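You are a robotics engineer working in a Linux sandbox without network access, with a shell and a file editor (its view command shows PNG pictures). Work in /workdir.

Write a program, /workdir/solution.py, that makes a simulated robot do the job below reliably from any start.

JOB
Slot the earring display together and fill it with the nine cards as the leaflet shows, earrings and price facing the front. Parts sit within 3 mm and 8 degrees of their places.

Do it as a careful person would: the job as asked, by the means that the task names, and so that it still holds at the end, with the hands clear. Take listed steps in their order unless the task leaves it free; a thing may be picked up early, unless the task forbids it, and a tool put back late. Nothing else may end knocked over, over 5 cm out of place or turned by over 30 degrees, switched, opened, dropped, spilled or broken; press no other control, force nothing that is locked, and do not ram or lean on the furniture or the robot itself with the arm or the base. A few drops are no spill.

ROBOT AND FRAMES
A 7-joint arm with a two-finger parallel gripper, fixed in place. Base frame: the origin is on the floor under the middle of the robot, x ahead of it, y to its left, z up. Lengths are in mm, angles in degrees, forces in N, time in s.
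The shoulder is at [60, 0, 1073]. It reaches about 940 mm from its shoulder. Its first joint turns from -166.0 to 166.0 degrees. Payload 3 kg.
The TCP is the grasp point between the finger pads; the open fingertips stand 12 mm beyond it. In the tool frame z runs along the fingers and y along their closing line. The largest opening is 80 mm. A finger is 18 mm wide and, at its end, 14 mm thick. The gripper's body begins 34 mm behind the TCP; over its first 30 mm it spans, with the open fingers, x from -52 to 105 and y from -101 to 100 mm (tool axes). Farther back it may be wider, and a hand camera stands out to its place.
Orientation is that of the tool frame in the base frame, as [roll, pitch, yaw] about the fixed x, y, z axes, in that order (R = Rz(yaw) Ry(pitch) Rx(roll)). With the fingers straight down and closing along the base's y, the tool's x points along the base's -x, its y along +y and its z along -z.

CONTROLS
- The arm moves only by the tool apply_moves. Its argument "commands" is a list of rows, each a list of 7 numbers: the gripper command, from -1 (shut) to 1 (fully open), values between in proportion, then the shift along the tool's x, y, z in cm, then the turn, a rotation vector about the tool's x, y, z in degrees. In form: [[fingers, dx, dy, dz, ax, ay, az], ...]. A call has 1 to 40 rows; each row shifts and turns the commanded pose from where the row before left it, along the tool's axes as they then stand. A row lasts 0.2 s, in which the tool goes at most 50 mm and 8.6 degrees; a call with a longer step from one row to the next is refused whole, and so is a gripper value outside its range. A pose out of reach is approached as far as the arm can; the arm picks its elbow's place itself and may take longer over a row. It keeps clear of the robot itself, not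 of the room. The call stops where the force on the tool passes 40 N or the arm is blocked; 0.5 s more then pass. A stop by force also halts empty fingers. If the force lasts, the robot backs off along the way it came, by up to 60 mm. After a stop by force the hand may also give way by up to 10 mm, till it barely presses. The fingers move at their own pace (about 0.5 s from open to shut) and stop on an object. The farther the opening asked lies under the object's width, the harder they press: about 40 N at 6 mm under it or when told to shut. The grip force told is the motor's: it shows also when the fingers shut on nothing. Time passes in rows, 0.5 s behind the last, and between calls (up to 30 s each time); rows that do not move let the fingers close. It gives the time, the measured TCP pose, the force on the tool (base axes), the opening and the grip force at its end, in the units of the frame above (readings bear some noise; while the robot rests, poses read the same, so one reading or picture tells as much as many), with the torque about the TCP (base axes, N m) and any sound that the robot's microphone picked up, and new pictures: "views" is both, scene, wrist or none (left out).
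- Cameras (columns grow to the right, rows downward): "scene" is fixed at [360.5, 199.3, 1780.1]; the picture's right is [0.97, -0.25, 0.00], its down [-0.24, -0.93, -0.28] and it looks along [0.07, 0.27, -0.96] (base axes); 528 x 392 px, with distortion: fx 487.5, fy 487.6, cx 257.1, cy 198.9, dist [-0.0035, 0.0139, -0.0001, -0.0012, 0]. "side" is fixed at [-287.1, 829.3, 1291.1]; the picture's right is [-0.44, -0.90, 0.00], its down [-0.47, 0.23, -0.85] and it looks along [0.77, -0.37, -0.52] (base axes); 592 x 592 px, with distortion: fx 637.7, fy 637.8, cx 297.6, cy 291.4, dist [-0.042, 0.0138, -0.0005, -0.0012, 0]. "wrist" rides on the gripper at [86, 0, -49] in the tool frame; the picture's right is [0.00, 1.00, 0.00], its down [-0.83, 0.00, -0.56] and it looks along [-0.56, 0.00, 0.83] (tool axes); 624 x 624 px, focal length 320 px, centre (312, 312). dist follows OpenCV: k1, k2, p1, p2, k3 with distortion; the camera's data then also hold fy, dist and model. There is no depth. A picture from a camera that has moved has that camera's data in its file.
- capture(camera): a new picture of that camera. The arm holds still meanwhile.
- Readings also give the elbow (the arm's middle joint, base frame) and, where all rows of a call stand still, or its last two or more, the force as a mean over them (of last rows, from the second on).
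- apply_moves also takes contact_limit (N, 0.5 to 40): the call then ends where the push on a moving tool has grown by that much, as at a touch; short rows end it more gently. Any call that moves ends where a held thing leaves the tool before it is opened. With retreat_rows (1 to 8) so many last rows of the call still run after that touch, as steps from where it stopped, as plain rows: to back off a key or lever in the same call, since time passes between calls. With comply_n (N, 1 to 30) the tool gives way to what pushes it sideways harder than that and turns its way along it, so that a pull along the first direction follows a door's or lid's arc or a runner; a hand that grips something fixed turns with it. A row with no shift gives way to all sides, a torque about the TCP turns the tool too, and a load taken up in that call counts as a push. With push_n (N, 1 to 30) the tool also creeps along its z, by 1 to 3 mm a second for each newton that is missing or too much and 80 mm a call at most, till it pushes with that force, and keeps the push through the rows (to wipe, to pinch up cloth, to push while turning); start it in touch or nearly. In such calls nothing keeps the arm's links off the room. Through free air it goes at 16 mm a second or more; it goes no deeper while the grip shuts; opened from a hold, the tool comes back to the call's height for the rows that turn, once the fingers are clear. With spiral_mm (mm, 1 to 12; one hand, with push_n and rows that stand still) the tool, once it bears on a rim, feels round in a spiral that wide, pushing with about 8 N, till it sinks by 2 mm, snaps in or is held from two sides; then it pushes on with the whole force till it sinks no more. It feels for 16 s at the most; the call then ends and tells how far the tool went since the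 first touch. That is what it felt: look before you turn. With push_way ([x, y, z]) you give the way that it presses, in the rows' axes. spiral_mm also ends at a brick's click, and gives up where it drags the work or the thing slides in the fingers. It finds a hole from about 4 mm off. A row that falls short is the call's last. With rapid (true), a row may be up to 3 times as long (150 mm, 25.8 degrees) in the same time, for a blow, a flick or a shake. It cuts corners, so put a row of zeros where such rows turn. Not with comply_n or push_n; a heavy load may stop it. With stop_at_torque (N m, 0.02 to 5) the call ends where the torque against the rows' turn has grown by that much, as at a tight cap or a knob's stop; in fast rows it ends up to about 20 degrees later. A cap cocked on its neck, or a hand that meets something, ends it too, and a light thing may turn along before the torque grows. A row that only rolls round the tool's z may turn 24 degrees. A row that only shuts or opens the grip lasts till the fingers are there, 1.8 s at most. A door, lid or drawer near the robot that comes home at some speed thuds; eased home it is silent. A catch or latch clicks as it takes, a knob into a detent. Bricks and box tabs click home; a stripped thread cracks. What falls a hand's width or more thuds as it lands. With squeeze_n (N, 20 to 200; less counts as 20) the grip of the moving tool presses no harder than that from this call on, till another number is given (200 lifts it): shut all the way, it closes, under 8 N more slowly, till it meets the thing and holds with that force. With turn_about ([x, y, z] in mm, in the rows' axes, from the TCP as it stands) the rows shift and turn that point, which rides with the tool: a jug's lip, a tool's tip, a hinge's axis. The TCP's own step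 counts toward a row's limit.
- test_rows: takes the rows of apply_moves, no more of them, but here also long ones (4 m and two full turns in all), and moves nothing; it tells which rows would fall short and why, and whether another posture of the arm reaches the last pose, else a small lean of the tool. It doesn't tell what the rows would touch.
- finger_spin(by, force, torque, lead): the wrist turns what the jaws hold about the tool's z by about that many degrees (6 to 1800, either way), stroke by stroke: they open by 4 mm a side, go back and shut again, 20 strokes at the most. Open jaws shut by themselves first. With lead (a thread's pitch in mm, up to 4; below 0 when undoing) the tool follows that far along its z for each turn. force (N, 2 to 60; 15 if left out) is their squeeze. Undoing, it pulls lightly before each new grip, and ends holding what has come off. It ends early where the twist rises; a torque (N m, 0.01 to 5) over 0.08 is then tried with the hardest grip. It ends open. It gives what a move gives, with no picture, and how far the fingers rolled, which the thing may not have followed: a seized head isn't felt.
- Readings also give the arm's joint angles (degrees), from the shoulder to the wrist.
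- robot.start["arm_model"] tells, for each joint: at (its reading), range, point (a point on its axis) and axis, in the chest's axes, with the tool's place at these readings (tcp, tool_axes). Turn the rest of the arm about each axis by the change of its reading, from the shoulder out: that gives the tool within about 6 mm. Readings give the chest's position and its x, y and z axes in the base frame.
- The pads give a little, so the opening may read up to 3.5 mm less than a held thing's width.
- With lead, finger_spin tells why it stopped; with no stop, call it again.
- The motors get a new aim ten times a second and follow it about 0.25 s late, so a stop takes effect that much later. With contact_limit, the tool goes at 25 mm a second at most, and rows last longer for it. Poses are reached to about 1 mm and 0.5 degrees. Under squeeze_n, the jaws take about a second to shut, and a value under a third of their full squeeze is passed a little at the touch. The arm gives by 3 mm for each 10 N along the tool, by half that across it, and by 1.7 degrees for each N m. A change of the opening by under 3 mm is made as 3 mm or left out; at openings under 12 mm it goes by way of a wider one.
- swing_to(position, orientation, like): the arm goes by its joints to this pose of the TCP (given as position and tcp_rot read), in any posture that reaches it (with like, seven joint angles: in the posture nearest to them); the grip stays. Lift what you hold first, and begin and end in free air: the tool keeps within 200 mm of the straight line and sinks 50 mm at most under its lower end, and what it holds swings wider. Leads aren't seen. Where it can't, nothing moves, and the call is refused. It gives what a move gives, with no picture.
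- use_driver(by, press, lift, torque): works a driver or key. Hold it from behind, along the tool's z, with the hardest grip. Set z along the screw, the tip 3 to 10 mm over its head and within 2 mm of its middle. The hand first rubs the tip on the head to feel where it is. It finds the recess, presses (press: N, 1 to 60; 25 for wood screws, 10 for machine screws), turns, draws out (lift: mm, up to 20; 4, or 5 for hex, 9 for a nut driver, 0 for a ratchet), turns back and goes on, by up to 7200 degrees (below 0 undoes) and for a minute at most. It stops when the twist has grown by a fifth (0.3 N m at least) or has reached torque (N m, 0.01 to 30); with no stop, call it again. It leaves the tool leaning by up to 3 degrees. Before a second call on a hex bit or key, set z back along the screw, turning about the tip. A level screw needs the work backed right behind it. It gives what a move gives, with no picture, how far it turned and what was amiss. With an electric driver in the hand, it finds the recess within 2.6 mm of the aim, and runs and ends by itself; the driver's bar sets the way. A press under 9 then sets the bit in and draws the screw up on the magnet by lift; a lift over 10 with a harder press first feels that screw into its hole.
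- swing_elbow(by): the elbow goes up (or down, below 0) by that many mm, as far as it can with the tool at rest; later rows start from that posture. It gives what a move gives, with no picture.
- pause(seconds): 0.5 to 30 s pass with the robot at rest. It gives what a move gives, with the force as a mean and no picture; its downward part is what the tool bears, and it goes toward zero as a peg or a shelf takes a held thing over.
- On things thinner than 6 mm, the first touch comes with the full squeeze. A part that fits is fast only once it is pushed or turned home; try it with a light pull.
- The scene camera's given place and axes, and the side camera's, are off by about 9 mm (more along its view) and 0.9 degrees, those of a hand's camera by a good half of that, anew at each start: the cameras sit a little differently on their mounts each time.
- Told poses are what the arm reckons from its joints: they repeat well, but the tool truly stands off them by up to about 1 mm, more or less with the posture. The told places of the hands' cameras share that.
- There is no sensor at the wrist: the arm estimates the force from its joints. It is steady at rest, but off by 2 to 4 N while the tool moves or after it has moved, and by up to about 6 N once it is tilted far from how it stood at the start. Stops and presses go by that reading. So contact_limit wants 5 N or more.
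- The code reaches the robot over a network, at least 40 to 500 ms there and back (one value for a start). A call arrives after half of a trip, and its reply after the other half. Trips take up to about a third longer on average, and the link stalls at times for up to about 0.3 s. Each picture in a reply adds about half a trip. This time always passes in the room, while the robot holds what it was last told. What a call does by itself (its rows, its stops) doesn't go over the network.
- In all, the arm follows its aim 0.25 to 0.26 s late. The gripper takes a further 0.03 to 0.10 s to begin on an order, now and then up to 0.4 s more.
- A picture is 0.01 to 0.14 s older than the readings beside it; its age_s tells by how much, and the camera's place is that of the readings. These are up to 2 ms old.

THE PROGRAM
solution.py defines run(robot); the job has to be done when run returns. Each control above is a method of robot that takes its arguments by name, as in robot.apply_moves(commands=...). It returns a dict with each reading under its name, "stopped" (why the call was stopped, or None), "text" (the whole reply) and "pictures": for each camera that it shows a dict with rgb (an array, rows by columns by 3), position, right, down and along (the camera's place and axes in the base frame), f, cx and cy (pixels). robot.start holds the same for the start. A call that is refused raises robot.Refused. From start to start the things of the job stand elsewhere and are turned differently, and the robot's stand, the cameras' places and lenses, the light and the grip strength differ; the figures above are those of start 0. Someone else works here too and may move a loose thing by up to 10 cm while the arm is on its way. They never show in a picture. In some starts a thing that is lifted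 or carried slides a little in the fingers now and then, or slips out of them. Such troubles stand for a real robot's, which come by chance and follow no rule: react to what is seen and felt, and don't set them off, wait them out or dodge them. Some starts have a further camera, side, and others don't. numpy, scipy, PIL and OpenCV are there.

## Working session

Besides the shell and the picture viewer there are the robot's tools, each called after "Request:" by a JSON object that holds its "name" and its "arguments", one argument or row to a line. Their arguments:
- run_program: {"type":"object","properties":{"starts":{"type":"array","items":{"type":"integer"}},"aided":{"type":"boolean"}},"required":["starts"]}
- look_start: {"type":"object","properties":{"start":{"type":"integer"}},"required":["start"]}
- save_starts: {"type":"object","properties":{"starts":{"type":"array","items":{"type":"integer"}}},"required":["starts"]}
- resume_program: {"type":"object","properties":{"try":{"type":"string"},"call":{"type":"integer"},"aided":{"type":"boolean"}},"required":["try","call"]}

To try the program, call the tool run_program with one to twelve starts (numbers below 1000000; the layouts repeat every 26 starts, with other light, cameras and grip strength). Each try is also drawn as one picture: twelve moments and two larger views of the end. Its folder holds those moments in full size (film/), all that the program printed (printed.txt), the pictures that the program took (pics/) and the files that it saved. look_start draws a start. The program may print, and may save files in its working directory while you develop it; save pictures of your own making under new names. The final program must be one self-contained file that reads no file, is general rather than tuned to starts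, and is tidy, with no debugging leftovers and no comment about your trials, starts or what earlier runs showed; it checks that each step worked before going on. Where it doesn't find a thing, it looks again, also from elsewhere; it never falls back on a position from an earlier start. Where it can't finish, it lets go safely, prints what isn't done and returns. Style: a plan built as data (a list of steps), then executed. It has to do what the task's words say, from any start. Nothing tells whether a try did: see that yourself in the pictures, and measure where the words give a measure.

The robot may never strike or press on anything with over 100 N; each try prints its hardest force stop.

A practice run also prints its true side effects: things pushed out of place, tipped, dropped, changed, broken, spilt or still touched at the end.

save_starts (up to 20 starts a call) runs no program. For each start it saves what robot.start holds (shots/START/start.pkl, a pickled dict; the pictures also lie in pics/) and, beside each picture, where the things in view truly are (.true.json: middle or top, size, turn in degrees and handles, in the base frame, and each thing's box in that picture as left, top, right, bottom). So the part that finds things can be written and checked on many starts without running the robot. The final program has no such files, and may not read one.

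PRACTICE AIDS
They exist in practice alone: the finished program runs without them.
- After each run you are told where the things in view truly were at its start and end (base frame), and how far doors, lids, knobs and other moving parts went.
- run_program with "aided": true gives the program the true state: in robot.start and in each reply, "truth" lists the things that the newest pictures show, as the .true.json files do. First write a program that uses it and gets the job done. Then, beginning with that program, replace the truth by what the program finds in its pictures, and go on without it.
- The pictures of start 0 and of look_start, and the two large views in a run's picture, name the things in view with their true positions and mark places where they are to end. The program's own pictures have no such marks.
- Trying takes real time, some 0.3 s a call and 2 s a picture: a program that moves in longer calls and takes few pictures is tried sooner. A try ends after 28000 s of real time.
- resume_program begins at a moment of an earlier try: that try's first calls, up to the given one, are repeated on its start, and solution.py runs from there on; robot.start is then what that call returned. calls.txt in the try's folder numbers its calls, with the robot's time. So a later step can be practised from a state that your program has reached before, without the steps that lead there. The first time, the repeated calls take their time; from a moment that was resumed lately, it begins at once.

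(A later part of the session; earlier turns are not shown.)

```bash
cd /workdir && sed -n 360,745p src/d_job.py
```

```text
        return sum(step.shape is shape and step.name not in self.placed for step in PLAN) \
            - sum(t.shape is shape for t in self.loose)

    def seat(self, step):
        return Spot(self.placed[step.support], step.seat, step.depth)

    def ground(self, around, reach, step):
        """Places on the tray, the base and the table, about a point of the tray's frame."""
        x, y = (grid(span(reach[0], step), span(reach[1], step)) + around[:2]).T
        z = np.where(off_mat(x, y) < RIM + 6, 0, -TABLE_DROP) + 14 * (abs(x) < 125) * (abs(y) < 85)
        return apply(self.tray, np.c_[x, y, z][y > TABLE_EDGE])

    # Finding things

    def find_tray(self):
        """Roughly the tray's frame; the arm goes aside if it may be hiding it."""
        arm = self.arm
        home = shift(*arm.T[:2, 3] * (360 / norm(arm.T[:2, 3]) - 1), 30) @ arm.T
        yield tray_in(self.robot.start["pictures"]["scene"])
        for aside in (45, -45, 80):
            arm.move(spin(z=aside) @ home)
            yield tray_in(self.robot.capture(camera="scene")["pictures"]["scene"])

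    def find_base(self):
        """Finds the display's base, and with it how the hand camera really sits on its mount."""
        arm = self.arm
        for tray in (tray for tray, score in self.find_tray() if score > 0.35):
            arm.move(tray @ hand(0, -20, 270))
            shots = [arm.shot()]
            firsts = [base_in(shots[0], tray, 45, 56, 4.5)]
            note("first", firsts[0].quality)
            if firsts[0].quality < POSSIBLE:
                continue
            tray = levelled(firsts[0].T)
            for view in BASE_VIEWS:
                arm.move(tray @ view)
                shots.append(arm.shot())
                firsts.append(base_in(shots[-1], tray, 24, 24, 1.5))
            base = fit(Thing(BASE, tray), shots, [], (10, 10, 10, 1, 1, 3), tray, (2.5, 3, 2, 2),
                       firsts, mount_sigmas=(5, 5, 5, 0.6, 0.6, 0.6))
            note("base", base.T[:3, 3], rotvec(base.T), base.quality, shots[0].mount[:3, 3])
            if base.quality > LIKELY:
                arm.mount, self.base.T = shots[0].mount, levelled(base.T)
                return
            arm.move(tray @ hand(0, -20, 270))
        raise Mishap("the display's base can't be found")

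    def track(self, shot, sigmas=NUDGED, tries=1500):
        """The tray slides when it is pushed, so all on it is moved to where the base shows."""
        seen = locate(self.base, [shot], self.hiders(self.base), sigmas, tries=tries)
        note("track", (inv(self.tray) @ seen.T)[:3, 3], rotvec(inv(self.tray) @ seen.T), seen.quality)
        if seen.quality > LIKELY:
            slide = shift(z=self.tray[2, 3] - seen.T[2, 3]) @ levelled(seen.T) @ inv(self.tray)
            for thing in (*self.loose, *self.placed.values(), *self.emptied):
                thing.T = slide @ thing.T
        return seen.quality

    def overview(self):
        shot = self.shot_from(self.tray @ REVIEW)
        if self.track(shot) < SURE:
            self.track(shot, SHOVED, 10000)
        return shot

    def measure(self, part, shots, sigmas=None, tries=1500):
        sigmas = play(part) if sigmas is None else sigmas
        return locate(part, shots, self.hiders(part), sigmas, levelled(part.T), tries)

    def unknown(self, thing):
        """Whether there is room for a thing where it seems to be."""
        if thing.racked:
            room = clearance(*thing.rack, self.parts() + [t.rack for t in self.loose if t.racked])
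        elif thing.astray:
            room = clearance(*thing.solid, self.parts() + [(self.tray, GROUND)]) + 9
        else:
            room = clearance(*thing.solid, self.solids())

        def alike(others):
            return [t for t in others if t.shape is thing.shape]

        known = alike(self.loose + list(self.placed.values()))
        failures = sum(t.astray == thing.astray and norm(t.middle - thing.middle) < thing.shape.radius
                       and clearance(*thing.solid, [t.solid]) < 4 for t in alike(self.phantoms))
        return room > -3 and failures < 2 and all(norm(t.middle - thing.middle) > 15 for t in known)

    def sightings(self, shape, shots, places, fallen=False):
        """Time and again, the best fit of a part of this kind where none is known to be."""
        racked = shape.holder is not None
        turns = [pose(self.tray[:3, :3]) @ turn for turn in stances(shape, fallen)]
        ranked = islice(distinct(rank(shape, shots, turns, places, racked), shape, 8), 80)
        guesses, fits = [Thing(shape, T, racked) for T in ranked], {}
        while True:
            for guess in islice(filter(self.unknown, guesses), 5):
                fits[guess] = fits.get(guess) or self.measure(guess, shots, tries=300)
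            yield max(filter(self.unknown, fits.values()), key=lambda t: t.quality,
                      default=Thing(shape, self.tray))

    def stray(self, hint, shots, around):
        """The best fit of a part like the hint, near it or elsewhere, that may lie any way."""
        shape = hint.shape
        known = [(t.shape.colour, t.solid) for t in (*self.loose, *self.placed.values())] \
            + [("wood", rack) for rack in self.racks()] \
            + [("mat", (self.tray, box(MAT_X, MAT_Y, (-50, 0.1))[None]))]
        alike = [solid for colour, solid in known if colour == shape.colour] \
            + [(self.tray, GROUND), (self.tray @ LEAFLET_POSE, LEAFLET)]
        unlike = [solid for colour, solid in known if colour != shape.colour]
        poses = hunt(shape, shots, alike, unlike, self.tray @ shift(*around))
        guesses = filter(self.unknown, (Thing(shape, T, astray=True) for T in distinct(poses, shape, 4)))
        fits = [self.measure(guess, shots, tries=600) for guess in islice(guesses, 4)]
        fits.append(self.measure(Thing(shape, hint.T, astray=True), shots, np.multiply(ASTRAY, 2.5)))
        return max(filter(self.unknown, fits), key=lambda t: t.quality, default=Thing(shape, self.tray))

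    def survey(self):
        """Forgets where the parts in stock were, and finds them from above."""
        self.loose = [t for t in self.loose if t.astray]
        places = self.ground((0, -10), (440, 150), 2.5)
        for shapes, views in SURVEY:
            for view in views:
                if any(map(self.missing, shapes)):
                    shot = self.shot_from(self.tray @ view)
                for shape in filter(self.missing, shapes):
                    for part in islice(self.sightings(shape, [shot], places), self.missing(shape)):
                        if part.quality < (LIKELY if part.racked else SURE):
                            break
                        note("found", part.shape.name, apply(inv(self.tray), part.T[:3, 3]), part.quality)
                        self.loose.append(part)

    def outlooks(self, point, distance):
        """Poses of the hand from which to see a point, each from a new side, the front first."""
        here = shift(*point) @ pose(self.tray[:3, :3])
        options = [(abs(yaw) / 30, here @ hand(0, 0, 0, yaw, pitch) @ shift(z=-distance),
                    self.arm.opening) for yaw in span(150, 30) for pitch in span(30, 15)]
        sights = []
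        for _, tool, _ in sorted(self.possible(options), key=lambda o: o[0]):
            sight = point - apply(tool, CAMERA)
            if all(between(sight, other) > 25 for other in sights):
                sights.append(sight)
                yield tool

    def shot_from(self, view):
        self.travel(view, exact=False)
        return self.arm.shot()

    def search(self, shape, areas):
        """Looks at one area after the other, from several sides, for a part that is missing."""
        best = Thing(shape, self.tray)
        for x, y in areas:
            views = self.outlooks(apply(self.tray, (x, y, 0)), 170)
            shots = [self.shot_from(view) for view in islice(views, 4)]
            seen = next(self.sightings(shape, shots, self.ground((x, y), (120, 120), 3), True))
            note("search", (x, y), len(shots), apply(inv(self.tray), seen.middle), seen.quality)
            if seen.quality < SURE and len(shots) > 1:
                stray = self.stray(seen, shots, (x, y))
                note("stray", apply(inv(self.tray), stray.middle), stray.quality)
                seen = stray if stray.quality > seen.quality + 0.03 else seen
            if seen.astray and seen.quality > POSSIBLE:
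                seen = right_way_round(self.examine(seen, ASTRAY), shots, self.hiders(), self.tray)
                note("lies", apply(inv(self.tray), seen.middle), (inv(self.tray) @ seen.T)[:3, 1], (inv(self.tray) @ seen.T)[:3, 2], seen.quality)
            best = max(best, seen, key=lambda t: t.quality)
            if best.quality > (SURE if best.astray else LIKELY):
                break
        if best.quality > POSSIBLE:
            self.loose.append(best)

    def examine(self, part, sigmas, views=()):
        """The part as it shows from two sides, and from more while that leaves doubt."""
        more = self.outlooks(part.middle, 60 + part.shape.radius)
        shots, seen = [], Thing(part.shape, part.T)
        for view in islice(chain(islice(more, 2 - len(views)), views, more), 4):
            shots.append(self.shot_from(view))
            if len(shots) > 1 + part.astray:
                seen = self.measure(part, shots, np.multiply(sigmas, len(shots) - 1 - part.astray))
                note("look", apply(inv(self.tray), seen.T[:3, 3]), rotvec(inv(part.T) @ seen.T), seen.quality)
                if seen.quality > SURE:
                    break
        return right_way_round(seen, shots, self.hiders(part), part.T) if part.astray else seen

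    # Getting about

    def room(self, tool, opening, but=None):
        return min(clearance(tool, HAND_BOXES, self.solids(but) + [(self.tray, GOODS)]),
                   clearance(tool, finger_boxes(opening), self.solids(but)))

    def travel(self, goal, exact=True):
        """Goes to the goal, no higher than what is in the way asks for."""
        arm, held = self.arm, self.arm.held

        def free(tool):
            return self.room(tool, max(arm.gap, arm.opening)) > 10 and \
                (not held or clearance(tool @ held.T, held.shape.boxes, self.solids()) > 22)

        arm.mend_posture(goal, self.tray @ PARKED)
        for height in min(arm.T[2, 3], goal[2, 3]) + np.arange(0, 400, 10):
            way = [shift(z=max(0, height - T[2, 3])) @ T for T in (arm.T, goal)]
            if all(map(free, arm.path(way[1:], 20.0, False, start=way[0]))):
                break
        if not arm.move(*way, goal):
            self.shunned.append(goal)
            note("not reached", apply(inv(self.tray), goal[:3, 3]), lean(goal), spare_reach(goal), arm.joints)
            if exact or arm.stopped:
                raise Mishap(f"the arm did not get there ({arm.stopped or 'out of reach'})")

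    def possible(self, options, but=None):
        """Those (cost, tool, opening, ...) in reach and with room on the way down, easy first."""
        reachable = []
        for cost, tool, *rest in options:
            if tool[2, 2] < -0.56:
                wrist = abs(self.arm.wrist_at(tool))
                far = min(spare_reach(backed_off(tool, by)) for by in (0, 50))
                near = 400 - 2.5 * lean(tool) - far
                if wrist < WRIST_RANGE and min(far, near) > 0:
                    cost += lean(tool) / 10 + max(0, wrist - 110) / 10 + 60 / (min(far, near) + 6)
                    reachable.append((cost, tool, *rest))
        for cost, tool, opening, *rest in sorted(reachable, key=lambda o: o[0]):
            if self.room(tool, opening, but) > 0:
                room = min(self.room(backed_off(tool, by), opening, but) for by in (0, 12, 25, 50))
                cost += 2 * max(0, 5 - room) + 10 * sum(
                    norm(T[:2, 3] - tool[:2, 3]) < 60 and norm(rotvec(inv(T) @ tool)) < 12
                    for T in self.shunned)
                if room > 0:
                    yield (cost, tool, opening, *rest)

    # Choosing

    def seating(self, part, grasp, spots):
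        """The best (cost, spot) to bring a part to in that grasp, if there is any."""
        shape = part.shape
        wish = self.tray[:3, 0] if shape is RAIL else -self.tray[:3, 1]
        turned = [replace(spot, seat=spot.seat @ spin(z=a)) for spot in spots for a in shape.turns]
        options = [(spot.cost + between(T[:3, 0], wish) / 30 * (len(shape.turns) > 1), T,
                    grasp.release, spot) for spot in turned for T in [spot.T @ inv(grasp.held)]]
        return min(((o[0], o[3]) for o in islice(self.possible(options, part), 4)),
                   key=lambda o: o[0], default=None)

    def comes_free(self, part, grasp):
        """Whether the fingers have room to close on a part that is astray, and to raise it."""
        way = [part.T @ T for T in (grasp.T, *grasp.swing)]
        return self.room(way[-1], grasp.width, part) > -1 and \
            all(self.room(tool, grasp.opening, part) > 0 for tool in way[1::2])

    def can_follow(self, part, grasp, spot):
        """Whether the arm gets to a leaning grasp, on to the spot and upright again."""
        stops = [part.T @ grasp.T, spot.T @ inv(grasp.held)]
        return max(map(lean, stops)) < 20 or self.arm.can_reach(
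            *(shift(z=z) @ tool for tool in stops for z in (80, 0, 80)), self.tray @ REVIEW)

    def way(self, part, spots):
        """The best (cost, grasp, spot) to take the part to one of the spots, if there is any."""
        options = [(grasp.cost + grasp.risk(part), part.T @ grasp.T, grasp.opening, grasp)
                   for grasp in grasps(part.shape, all(spot.depth for spot in spots), part.astray)
                   if grasp.risk(part) < 12]
        ways = ((cost, grasp, self.seating(part, grasp, spots))
                for cost, tool, _, grasp in self.possible(options, part)
                if not part.astray or self.comes_free(part, grasp))
        ways = islice(((cost + end[0], grasp, end[1]) for cost, grasp, end in ways if end), 40)
        return next((way for way in sorted(ways, key=lambda o: o[0])
                     if self.can_follow(part, *way[1:])), None)

    def moves(self, parts, seat):
        """What can be done with the parts, the best first: (part, grasp, spot) for the seat or a
        stopover, or (part, None, runway) for a push. After two misses a push comes first."""
        boards = [part for part in parts if part.shape.foot and part.astray]
        shoves = ((part, None, runway) for part in boards for runway in [self.runway(part)] if runway)
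        if self.misses > 1:
            yield from shoves
        ways = [(way[0] + apply(inv(self.tray), part.middle)[1] / 10, part, *way[1:])
                for part in parts for way in [self.way(part, [seat])] if way]
        yield from (way[1:] for way in sorted(ways, key=lambda o: o[0]))
        yield from ((part, *way[1:]) for part in parts for spots in self.stopovers(part, [seat])
                    for way in [self.way(part, spots)] if way)
        yield from shoves

    def choose(self, shape, seat):
        """The next move toward filling a seat. What is astray or lies on the display comes first."""
        def orderly(part):
            x, y, _ = apply(inv(self.tray), part.middle)
            return not part.astray and (abs(x) > 135 or abs(y) > 95)

        parts = [t for t in self.loose if t.shape is shape]
        for tier in (False, True):
            for move in self.moves([t for t in parts if orderly(t) == tier], seat):
                return move
        self.phantoms += 2 * [replace(t) for t in parts if not t.astray and t.quality < SURE]
        raise DeadEnd(f"no {shape.name} can be taken")

    def leading_end(self, spot):
        """The end of the held board's foot that goes in first: the one nearer to the fingers,
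        else the outer one, which then bears where its rail is carried."""
        held = self.arm.held
        lever = inv(held.T)[0, 3]
        wish = 1 if (lever if abs(lever) > 10 else spot.seat[0, 3]) >= 0 else -1
        ways = [Insertion(self.arm, spot, end) for end in (wish, -wish) if held.shape.foot]
        options = [(8 * i, way.tool(way.inside, 0, way.entered), self.arm.gap, way.end)
                   for i, way in enumerate(ways)]
        return min(self.possible(options), key=lambda o: o[0], default=[0])[-1]

    def free_places(self, part, places, turn):
        """Those of the places with room for a part so turned, the best first, well apart."""
        everything = self.obstacles(part)
        on_base = [solid for solid in everything if solid[1] is not BASE.boxes]
        rated = []
        for T in places:
            there = self.tray @ T @ turn
            room = clearance(there, part.shape.boxes, on_base if T[2, 3] else everything)
            effort = abs(norm(there[:2, 3]) - 560) / 10 + norm(there[:2, 3] - part.middle[:2]) / 15
            if room > 4:
                rated.append((effort - min(room, 90), T))
        return distinct((T for _, T in sorted(rated, key=lambda r: r[0])), part.shape, 60)

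    def runway(self, part):
        """The first and last pose of shut fingers that push a lying board nearer to where it
        sticks out over the tray's front edge, well to one side of the display."""
        board, others = replace(part, T=inv(self.tray) @ part.T), self.obstacles(part)
        brink = TRAY_EDGE + foothold(part.shape)

        def to_go(move):
            x, y, _ = board.middle + move
            return max(y - brink, 4 * (brink - y)) + max(0, abs(abs(x) - 260) - 50) / 3

        def room_at(move):
            return clearance(self.tray @ shift(*move + (0, 0, 3)) @ board.T, part.shape.boxes[:1], others)

        least, here = min(2, room_at(np.zeros(3)) - 0.5), to_go(np.zeros(3))
        options = []
        for cost, point, normal, way in pushes(board):
            runs = list(takewhile(lambda run: to_go(run * way) < to_go((run - 4) * way)
                                  and room_at(run * way) > least, range(4, 80, 4)))
            starts = self.possible(pushers(self.tray, point, normal, way)) if runs else ()
            for more, tool, _, slack in islice(starts, 3):
                ends = ((run, shift(*self.tray[:3, :3] @ way * (slack + run)) @ tool) for run in runs)
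                options += [(cost + more + to_go(run * way) / 2, tool, end) for run, end in
                            takewhile(lambda o: self.room(o[1], 0, part) > 0.3, ends)
                            if to_go(run * way) < here - 4]
        return min(options, key=lambda o: o[0], default=[None])[1:]

    def stopovers(self, part, seats):
        """Lists of spots where a part may be put down to be taken anew, the most useful first.

        A board goes into an empty rack, or is laid flat so that it can be taken on to the seats,
        or is left to tip over with its top to the front. A cone is stood up on the mat, leaning
        no more than lets it fall upright, or else laid so that it can be stood up.
        """
        shape = part.shape

        def leading_to(spots, poses):
            ways = [(T, self.way(Thing(shape, self.tray @ T, astray=bool(shape.foot)), spots))
                    for T in poses]
            return [Spot(self.base, T, cost=way[0]) for T, way in ways if way]

        def laid(turns, places=ON_MAT, count=2):
            return [T @ resting(shape, turn) for turn in turns
                    for T in islice(self.free_places(part, places, resting(shape, turn)), count)]

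        yield [Spot(rack, np.eye(4), shape.holder[1, 2], norm(rack.T[:2, 3]) / 20)
               for rack in self.emptied if rack.shape is shape
               and all(norm(t.T[:3, 3] - rack.T[:3, 3]) > 15 for t in self.loose)]
        if shape is RAIL:
            yield [Spot(self.base, T) for T in laid([np.eye(4)])]
        elif shape is SIDE:
            turns = [spin(z=a) @ turn for a in span(90, 45) for turn in FLAT]
            yield leading_to(seats, laid(turns, ON_MAT + ON_BASE))
        elif shape is CONE:
            leaning = [spin(z=a) @ spin(y=tilt) for a in range(0, 360, 90) for tilt in (12, 24)]
            standing = [Spot(self.base, T, cost=between(T[:3, 2], (0, 0, 1)) / 4)
                        for T in laid([np.eye(4)] + leaning)]
            yield standing
            yield leading_to(standing, laid([spin(z=a) @ spin(y=104.4) for a in range(0, 360, 45)]))
        elif part.astray:
            if shape.pinches:
                brink = [shift(T[0, 3], TRAY_EDGE + foothold(shape)) for T in AT_FRONT]
                yield leading_to(seats, laid(FLAT, brink, 4))
            tipped = [spin(z=-a) @ spin(x=20) @ spin(y=a) for a in (90, 180, 270)]
            places = self.free_places(part, AT_FRONT, resting(shape, FLAT[0]))
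            yield [Spot(self.base, T @ shift(*apply(turn, (0, 20, 0))[:2]) @ resting(shape, turn))
                   for T in islice(places, 3) for turn in tipped]

    def view_of(self, shape, grasp):
        """A pose over a grasp from which the part shows well; thin parts are seen from aside."""
        aside = grasp[:3, 1] * -np.sign(grasp[:3, 1] @ (self.tray[:3, 1] + self.tray[:3, 0] / 2))
        return shift(*aside * (50 if shape.width < 10 else 0)) @ shift(z=50) @ grasp

    # Taking and putting

    def pick(self, part, grasp):
        arm, shape = self.arm, part.shape
        note("grasp", grasp.T[:3, 3], grasp.T[:3, 2], lean(part.T @ grasp.T), float(grasp.opening), float(grasp.slant), float(grasp.risk(part)), float(part.astray), inv(grasp.held)[:3, 3])
        arm.opening, doubtful = grasp.opening, [replace(part)] * (2 if part.quality < LIKELY else 1)
```

```bash
cd /workdir && cat src/a_geom.py && cat dev/hooks.py
```

```text
"""Slots the earring display together and fills it with the nine cards.

Every part is found by fitting its outline to pictures of the hand camera. It is measured again
in the fingers over its place, set in by feel, and checked in a picture before the next step.
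Poses are 4 x 4 matrices. The tray's frame has its origin under the middle of the display's
base, x to the display's right, y to its back and z up. Lengths are in mm, angles in degrees.
"""
from dataclasses import dataclass, replace
from functools import lru_cache
from itertools import chain, groupby, islice, product, takewhile

import cv2
import numpy as np
from numpy.linalg import inv, norm
from scipy.ndimage import gaussian_filter
from scipy.signal import fftconvolve
from scipy.spatial.transform import Rotation


# ---------------------------------------------------------------- poses

def pose(rotation=np.eye(3), place=(0, 0, 0)):
    T = np.eye(4)
    T[:3, :3], T[:3, 3] = rotation, place
    return T


def shift(x=0.0, y=0.0, z=0.0):
    return pose(place=(x, y, z))


def spin(x=0.0, y=0.0, z=0.0):
    return pose(Rotation.from_rotvec([x, y, z], degrees=True).as_matrix())


def twist(six):
    return shift(*six[:3]) @ spin(*six[3:6])


def twists(sixes):
    T = np.repeat(np.eye(4)[None], len(sixes), 0)
    T[:, :3, :3] = Rotation.from_rotvec(sixes[:, 3:], degrees=True).as_matrix()
    T[:, :3, 3] = sixes[:, :3]
    return T


def typical(poses):
    return pose(poses[0, :3, :3], poses[:, :3, 3].mean(0))[None]


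def about(point, T):
    return shift(*point) @ T @ inv(shift(*point))


def rotvec(T):
    return Rotation.from_matrix(T[:3, :3]).as_rotvec(degrees=True)


def apply(T, points):
    return np.asarray(points, float) @ T[:3, :3].T + T[:3, 3]


def heading(vector):
    return np.degrees(np.arctan2(vector[1], vector[0]))


def wrap(angle):
    return (angle + 180) % 360 - 180


def levelled(T):
    return shift(*T[:3, 3]) @ spin(z=heading(T[:3, 1]) - 90)


def between(a, b):
    return np.degrees(np.arccos(np.clip(np.dot(a, b) / norm(a) / norm(b), -1, 1)))


def span(reach, step):
    """Evenly spaced values from -reach to reach, 0 among them."""
    return np.arange(-round(reach / step), round(reach / step) + 1) * step


def grid(*axes):
    return np.stack(np.meshgrid(*axes, indexing="ij"), -1).reshape(-1, len(axes)).astype(float)


def box(x, y, z):
    """Two opposite corners; a single number stands for that much to either side."""
    return np.array([sorted(a) if np.ndim(a) else (-a, a) for a in (x, y, z)], float).T


def clearance(T, boxes, solids):
    """At least how far the boxes at the pose T are from the solids, each a pose with boxes."""
    frames = inv(T) @ np.array([S for S, parts in solids for _ in parts])
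    theirs = np.concatenate([parts for _, parts in solids])
    sides = frames[:, :3, :3].transpose(0, 2, 1)
    middles = frames[:, :3, 3] + np.einsum("mi,mij->mj", theirs.mean(1), sides)
    own = np.broadcast_to(np.eye(3), sides.shape)
    slant = np.cross(own[:, :, None], sides[:, None]).reshape(-1, 9, 3)
    axes = np.concatenate([own, sides, slant], 1)
    length = norm(axes, axis=2, keepdims=True)
    axes = np.where(length > 1e-6, axes / np.maximum(length, 1e-6), (0, 0, 1))
    apart = np.abs(axes @ boxes.mean(1).T - axes @ middles[:, :, None])
    apart -= np.abs(axes) @ (boxes[:, 1] - boxes[:, 0]).T / 2
    apart -= np.abs(axes @ frames[:, :3, :3]) @ (theirs[:, 1] - theirs[:, 0])[:, :, None] / 2
    return apart.max(1).min()


# ---------------------------------------------------------------- the kit

class Shape:
    """A kind of part, with its origin in the middle of its foot, x along it and -y its front.

    edges:   (end, end, normal of one face, normal of the other)
    boxes:   its bulk, for what it hides and what the hand must keep off
    spots:   (point, normal) where its colour shows
    holds:   (x, z) where the middle of the pads may take it, the best first
    width:   between the pads; opening: of the fingers on their way to it
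    turns:   about its z, that leave it the same
    holder:  the box of the rack it is delivered in
    foot:    half the length of the edge with which a board stands in its slot
    marks:   (points, normal) of its lettering or slots, which tell its flips apart
    flips:   turns about its middle that leave its outline the same
    pinches: (x, z, heading, width) where a stiff board that lies flat is taken by its edges
    rims:    (x, z, outward angle from z toward x) where a finger may reach round its outline
    """

    def __init__(self, name, colour, edges, boxes, spots, holds=(), width=0, opening=0,
                 turns=(0,), holder=None, foot=0, convex=True, marks=None, flips=(), pinches=(),
                 rims=()):
        self.name, self.colour, self.holder, self.convex = name, colour, holder, convex
        self.holds, self.width, self.opening, self.turns = holds, width, opening, turns
        self.edges, self.boxes, self.foot = np.array(edges, float), np.array(boxes), foot
        self.spots, self.marks = np.array(spots, float), marks
        self.pinches, self.rims = pinches, rims
        self.corners = np.unique(self.edges[:, :2].reshape(-1, 3), axis=0)
        self.middle = (self.corners.min(0) + self.corners.max(0)) / 2
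        self.radius = norm(self.corners - self.middle, axis=1).max()
        self.flips = [about(self.middle, turn) for turn in (np.eye(4), *flips)]

    def samples(self, step):
        """Points along the edges, with their direction and the normals of both faces."""
        rows = []
        for a, b, n1, n2 in self.edges:
            length = norm(b - a)
            count = max(1, round(length / step))
            rows += [(a + (b - a) * (i + 0.5) / count, (b - a) / length, n1, n2)
                     for i in range(count)]
        return np.array(rows).transpose(1, 0, 2)


def prism(profile, thickness):
    """Edges of a board whose outline runs anticlockwise in x and z."""
    p = np.array(profile, float)
    along = np.roll(p, -1, 0) - p
    out = np.c_[along[:, 1], 0 * along[:, 0], -along[:, 0]] / norm(along, axis=1)[:, None]
    h, edges = thickness / 2, []
    for i, (x, z) in enumerate(p):
        x2, z2 = p[i] + along[i]
        edges += [((x, s * h, z), (x2, s * h, z2), out[i], (0, s, 0)) for s in (-1, 1)]
        edges.append(((x, -h, z), (x, h, z), out[i - 1], out[i]))
    return edges


def board(length, thickness, height):
    x = length / 2
    return prism([(-x, 0), (x, 0), (x, height), (-x, height)], thickness)


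def board_rims(length, height):
    x = length / 2
    return [(s * along, z, s * outward) for s in (-1, 1) for along, z, outward in (
        (3, height, 0), (10, height, 0), (x - 7, height, 0), (x, height - 3, 90),
        (x, height - 10, 90), (x, 12, 90), (x, 4, 90), (x - 7, 0, 180), (5, 0, 180))]


def slot(x, y, z, dx, dy):
    p = [(x + i * dx / 2, y + j * dy / 2, z) for i, j in ((-1, -1), (1, -1), (1, 1), (-1, 1))]
    return [(p[i - 1], p[i], (0, 0, 1), (0, 0, 1)) for i in range(4)]


def hole(radius, facets=12):
    p = [apply(spin(z=360 * k / facets), (radius, 0, 0)) for k in range(facets)]
    return [(p[i - 1], p[i], (0, 0, -1), (0, 0, -1)) for i in range(facets)]


def lathe(profile, facets, axis=(0, 0)):
    """Edges of a round thing whose outline (radius, z) runs from its foot to its top."""
    def at(k, r, z):
        a = 2 * np.pi * k / facets
        return np.array([r * np.cos(a), r * np.sin(a), z])

    steps = np.diff(profile, axis=0)
    out = [(0, -1)] + [np.array([dz, -dr]) / np.hypot(dr, dz) for dr, dz in steps] + [(0, 1)]
    edges = []
    for k, (i, p) in product(range(facets), enumerate(profile)):
        edges.append((at(k, *p), at(k + 1, *p), at(k + 0.5, *out[i]), at(k + 0.5, *out[i + 1])))
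        if i:
            edges.append((at(k, *profile[i - 1]), at(k, *p),
                          at(k - 0.5, *out[i]), at(k + 0.5, *out[i])))
    return [(a + (*axis, 0), b + (*axis, 0), n1, n2) for a, b, n1, n2 in edges]


def face_spots(points, thickness):
    return [((x, s * thickness / 2, z), (0, s, 0)) for x, z in points for s in (-1, 1)]


def top_spots(points, z):
    return [((x, y, z), (0, 0, 1)) for x, y in points]


HALF_TURNS = [spin(x=180), spin(y=180), spin(z=180)]
BASE = Shape(
    "base", "wood",
    board(250, 170, 14) + slot(-90, 15, 13, 6.9, 91.4) + slot(90, 15, 13, 6.9, 91.4)
    + slot(0, -68, 13, 111.4, 4.9)
    + [e for x in (-102, 102) for e in lathe([(3, 14), (3, 23.5)], 12, (x, -66))],
    [box(125, 85, (0, 14))] + [box((x - 3, x + 3), (-69, -63), (14, 24)) for x in (-102, 102)],
    top_spots(product((-115, -40, 40, 115), (-50, 75)), 14))
SIDE = Shape(
    "side", "brown",
    prism([(-45, 0), (45, 0), (45, 10), (60, 10)]
          + [(x + dx, z + dz) for x, z in ((38, 92), (-2, 62), (-42, 32))
             for dx, dz in ((22, 0), (12.7, 0), (11.3, -6), (-11.3, -6), (-12.7, 0), (-18, 0))]
          + [(-60, 10), (-45, 10)], 6),
    [box(45, 3, (0, 26)), box(60, 3, (10, 26)), box((-20, 60), 3, (10, 56)),
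     box((20, 60), 3, (10, 86))]
    + [box(x, 3, (z - 8, z)) for x, z in (((-60, -53.5), 32), ((-30.5, -20), 32),
                                          ((-20, -13.5), 62), ((9.5, 20), 62),
                                          ((20, 26.5), 92), ((49.5, 60), 92))],
    face_spots([(-52, 19), (-30, 19), (-12, 49), (10, 49), (0, 25), (28, 79), (52, 79), (52, 50),
                (52, 22)], 6) + top_spots([(38, 0)], 86)
    + [((60, 0, z), (1, 0, 0)) for z in (25, 50, 75)],
    [(30, 68), (44, 78)], 6, 21, holder=box(62, 10, (0, 10)), foot=45, convex=False,
    pinches=[(40, 76, 0, 40), (-2, 28, 90, 56), (-42, 13, 90, 26)])
RAIL = Shape(
    "rail", "wood",
    board(230, 22, 20) + [e for x in (-70, 0, 70) for e in slot(x, 0, 19, 52.8, 2.0)],
    [box(115, 11, (0, 20))],
    top_spots(product((-108, -70, -35, 35, 70, 108), (-6, 6)), 20)
    + face_spots([(x, 11) for x in (-105, -35, 35, 105)], 22),
    [(0, 10), (-35, 10), (35, 10)], 22, 31, turns=(0, 180),
    marks=(grid((-80, -60, -10, 10, 60, 80), span(3, 0.75), [20]), (0, 0, 1)),
    flips=[spin(x=a) for a in (90, 180, 270)])
CONE = Shape(
    "cone", "brown", lathe([(12.5, 0), (12.5, 13), (3.5, 48), (1.2, 50)], 24) + hole(3.6),
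    [box(10.5, 10.5, (0, 18)), box(7.5, 7.5, (18, 34)), box(4, 4, (34, 50))],
    [((r * c, r * s, z), (c, s, 0.1)) for r, z in ((8, 7), (7, 20), (3, 36))
     for c, s in ((1, 0), (0, 1), (-1, 0), (0, -1))],
    [(0, 12), (0, 16)], 25, 40, turns=range(0, 360, 15))
PLAQUE = Shape(
    "plaque", "purple", board(109.6, 3.6, 33.8), [box(55, 2, (0, 34))],
    [((x, -2, 31), (0, -1, 0)) for x in (-50, -25, 0, 25, 50)]
    + top_spots([(x, 0) for x in (-45, -25, 25, 45)], 34),
    [(0, 34), (-30, 34), (30, 34)], 4, 19, holder=box(60, 8, (0, 10)), foot=55,
    marks=(grid(span(44, 2), [-1.8], (20.5, 22, 24)), (0, -1, 0)), flips=HALF_TURNS,
    pinches=[(x, 17, 90, 34) for x in (0, -25, 25)], rims=board_rims(109.6, 33.8))
CARDS = {colour: Shape(
    colour + " card", colour, board(52, 1.6, 72),
    [box(26, 0.8, (0, 72)), box(21, (-4.2, -1), (22, 52))],
    face_spots([(-22, 68), (0, 69), (22, 68), (-22, 54), (22, 54), (0, 52), (0, 20)], 1.6)
    + [((26 * s, 0, z), (s, 0, 0)) for z in (20, 40, 60) for s in (-1, 1)],
    [(0, 61.5), (-20, 66), (20, 66)], 1.6, 17, holder=box(38, 8, (0, 12)), foot=26, convex=False,
    marks=(grid(span(16, 1.6), [-0.8], (60, 62, 64)), (0, -1, 0)), flips=HALF_TURNS,
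    rims=board_rims(52, 72))
    for colour in ("pink", "teal", "black")}

# Hue, saturation and value ranges. A hue range may pass through 0.
COLOURS = {
    "mat": ((195, 260), (0.08, 0.60), (0.10, 0.85)),
    "wood": ((27, 75), (0.12, 0.75), (0.28, 1.0)),
    "brown": ((355, 33), (0.42, 1.0), (0.10, 1.0)),
    "pink": ((305, 14), (0.14, 0.62), (0.28, 1.0)),
    "teal": ((135, 200), (0.26, 1.0), (0.15, 1.0)),
    "purple": ((255, 352), (0.20, 1.0), (0.10, 1.0)),
    "black": ((0, 360), (0.0, 0.50), (0.0, 0.33)),
}


def colour_mask(rgb, colour):
    h, s, v = cv2.split(cv2.cvtColor(cv2.GaussianBlur(rgb.astype(np.float32) / 255, (0, 0), 0.8),
                                     cv2.COLOR_RGB2HSV))
    (h0, h1), (s0, s1), (v0, v1) = COLOURS[colour]
    hue = (h >= h0) & (h <= h1) if h0 < h1 else (h >= h0) | (h <= h1)
    return hue & (s >= s0) & (s <= s1) & (v >= v0) & (v <= v1 + 0.01)


def finger_boxes(gap):
    g = gap / 2
    return np.array([box(x, (s * (g + y0), s * (g + y1)), z) for s in (-1, 1)
                     for x, y0, y1, z in ((9.3, 0, 14.3, (-5.5, 12)), (10, 7, 20, (-14, -5.5)),
                                          (10.5, 10, 27, (-34, -14)))])


HAND_BOXES = np.array([
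    box(24, 101, (-50, -34)), box(32, 101, (-140, -50)), box((-53, 0), 26, (-90, -45)),
    box((78, 97), 14, (-80, -45)), box((78, 107), 14, (-80, -56)), box((0, 90), 8, (-100, -64)),
    box(50, 55, (-260, -95))])


@dataclass(eq=False)
class Thing:
    """A part at a pose, with how well that pose fitted the pictures and its guess.

    It stands in its rack, or rests on something flat, or is astray and may lie any way.
    """
    shape: Shape
    T: np.ndarray
    racked: bool = False
    astray: bool = False
    quality: float = 0.0
    surprise: float = 0.0

    @property
    def rack(self):
        return levelled(self.T), self.shape.holder[None]

    @property
    def middle(self):
        return apply(self.T, self.shape.middle)

    @property
    def corners(self):
        return apply(self.T, self.shape.corners)

    @property
    def solid(self):
        return self.T, self.shape.boxes

    @property
    def lowest(self):
        return self.corners[:, 2].min()


# ======== development hooks
import pickle as _pk, time as _time
_n=[0]; _log=open('log.txt','a'); _job=[None]; _t0=_time.time()
def _fmt(a):
    if isinstance(a,(np.ndarray,tuple,list)) and len(a) and not isinstance(a[0],str): return '('+' '.join('%.1f'%v for v in np.ravel(a))+')'
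    if isinstance(a,(float,np.floating)): return '%.2f'%a
    return str(a)
def note(*a):
    print('[s%d c%d]'%(_n[0],_calls[0]),*map(_fmt,a),file=_log,flush=True)
_calls=[0]
_shot=Arm.shot
def _save_shot(self):
    _r=self.robot.capture(camera='wrist'); s=Shot(_r['pictures']['wrist'],self.T,self.gap,self.mount); _n[0]+=1; _calls[0]+=1; s.n=_n[0]; j=_job[0]
    state=dict(tray=j.tray,loose=[(t.shape.name,t.T,t.racked,t.astray) for t in j.loose],joints=self.joints,placed={k:(t.shape.name,t.T) for k,t in j.placed.items()},held=self.held and (self.held.shape.name,self.held.T),emptied=[(t.shape.name,t.T) for t in j.emptied])
    _pk.dump(dict(pic=dict(rgb=s.rgb,f=s.f,cx=312.,cy=312.,position=s.told[:3,3],right=s.told[:3,0],down=s.told[:3,1],along=s.told[:3,2]),tool=s.tool,gap=self.gap,mount=self.mount,state=state,truth=_r.get('truth')),open(f's{_n[0]:03d}.pkl','wb'))
    return s
Arm.shot=_save_shot
_read=Arm.read
def _log_read(self,reply):
    _calls[0]+=1; self.reply=reply
    t=reply.get('text','')
    if (reply['stopped'] and 'as much as was asked' not in t): note('   reply:',reply['stopped'][8:70],'gap',reply['finger_gap'],'F',np.array(reply['wrist_force']))
    open('replies.txt','a').write('c%d %s\n'%(_calls[0],t.replace('\n',' | ')))
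    _read(self,reply)
Arm.read=_log_read
_init=Job.__init__
def _keep(self,robot):
    _job[0]=self; _init(self,robot)
Job.__init__=_keep
def print(*a,_p=print,**k):
    if 'file' in k or str(a[0]).startswith(('All is','Not done','Stopped')) or _LOUD: _p(*a,**k)
    else: _p(*a,file=open('said.txt','a'))
_LOUD=False
```

```bash
cd /workdir && cp -r src src_v10 && cat dev/edit.py && sed -n 335,362p src/d_job.py && cat dev/oj.py | head -60 && ls dev
```

```text
def edit(path, pairs):
    s=open(path).read()
    for a,b in pairs:
        if isinstance(a,tuple):
            i=s.index(a[0]); j=s.index(a[1],i); s=s[:i]+b+s[j:]
        else:
            assert s.count(a)==1,(path,a,s.count(a)); s=s.replace(a,b)
    open(path,'w').write(s)

    # What stands where

    @property
    def tray(self):
        return self.base.T

    def parts(self, but=None):
        return [t.solid for t in (*self.loose, *self.placed.values()) if t is not but]

    def racks(self):
        return [t.rack for t in self.loose + self.emptied if t.racked]

    def obstacles(self, but=None):
        return self.parts(but) + self.racks() + [(self.tray @ LEAFLET_POSE, LEAFLET)]

    def solids(self, but=None):
        return self.obstacles(but) + [(self.tray, GROUND)]

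    def hiders(self, but=None):
        held = self.arm.held
        return self.parts(but) + self.racks() \
            + ([(self.arm.T @ held.T, held.shape.boxes)] if held else [])

    def missing(self, shape):
        return sum(step.shape is shape and step.name not in self.placed for step in PLAN) \
            - sum(t.shape is shape for t in self.loose)

exec(open('/workdir/dev/common.py').read())
exec(open('/workdir/src/c_arm.py').read()+open('/workdir/src/d_job.py').read())
def note(*a): print(*a)
def job_at(shot):
    st=shot.d['state']; j=Job.__new__(Job); a=j.arm=Arm.__new__(Arm)
    a.T,a.gap,a.opening,a.held,a.mount=shot.tool,shot.d['gap'],shot.d['gap'],None,shot.mount
    a.joints=st.get('joints') or [0]*6+[WRIST_MIDDLE+wrap(heading(a.T[:3,3])-heading(a.T[:3,1])+90+45)]
    j.placed={k:Thing(SH[n],T) for k,(n,T) in st['placed'].items()}; j.base=j.placed['base']
    j.loose=[Thing(SH[n],T,*r) for n,T,*r in st['loose']]; j.emptied=[Thing(SH[n],T,True) for n,T in st['emptied']]
    j.phantoms,j.shunned,j.lost=[],[],[]; j.misses=0; a.can_reach=lambda *g:True
    return j
STEP={s.name:s for s in PLAN}
def tell(j,part,step):
    j.loose=[t for t in j.loose if t.shape is not part.shape or t.racked]+[part]; t0=time.time()
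    try: p,g,s=j.choose(part.shape,j.seat(step))
    except Mishap as e: print('  ',e); return
    B=inv(j.tray)
    if p is not part: print('   other part')
    elif g is None: print('   push',(B@s[0])[:3,3],(B@s[-1])[:3,3],'%.1fs'%(time.time()-t0))
    else: print('   grasp',inv(g.held)[:3,3],g.T[:3,2],'lean %.0f open %.0f slant %.0f risk %.0f'%(lean(p.T@g.T),g.opening,g.slant,g.risk(p)),'->',(B@s.T)[:3,3],(B@s.T)[:3,2],s.depth,'%.1fs'%(time.time()-t0))
base0.py
c1.py
c10.py
c2.py
c3.py
c4.py
c5.py
c6.py
c7.py
c8.py
c9.py
chk.py
col.py
col2.py
col3.py
colours.pkl
common.py
edit.py
ef.py
explore.py
hooks.py
hunt.py
land.py
leaf.py
leaf2.py
lib.py
lies.py
lies2.py
m1.py
m2.py
m3.py
m4.py
m5.py
marks.py
miss.py
mont.py
oj.py
p22.py
plan_all.py
r1.py
r2.py
sl2.py
slides.py
slips.py
t1.py
t10.py
t2.py
t3.py
t4.py
t5.py
t6.py
t7.py
t8.py
t9.py
th.py
tm.py
top.py
v.py
x0.pkl
x1.py
x_all.py
x_drop.py
x_load.py
x_some.py
x_stats.py
z1.py
```

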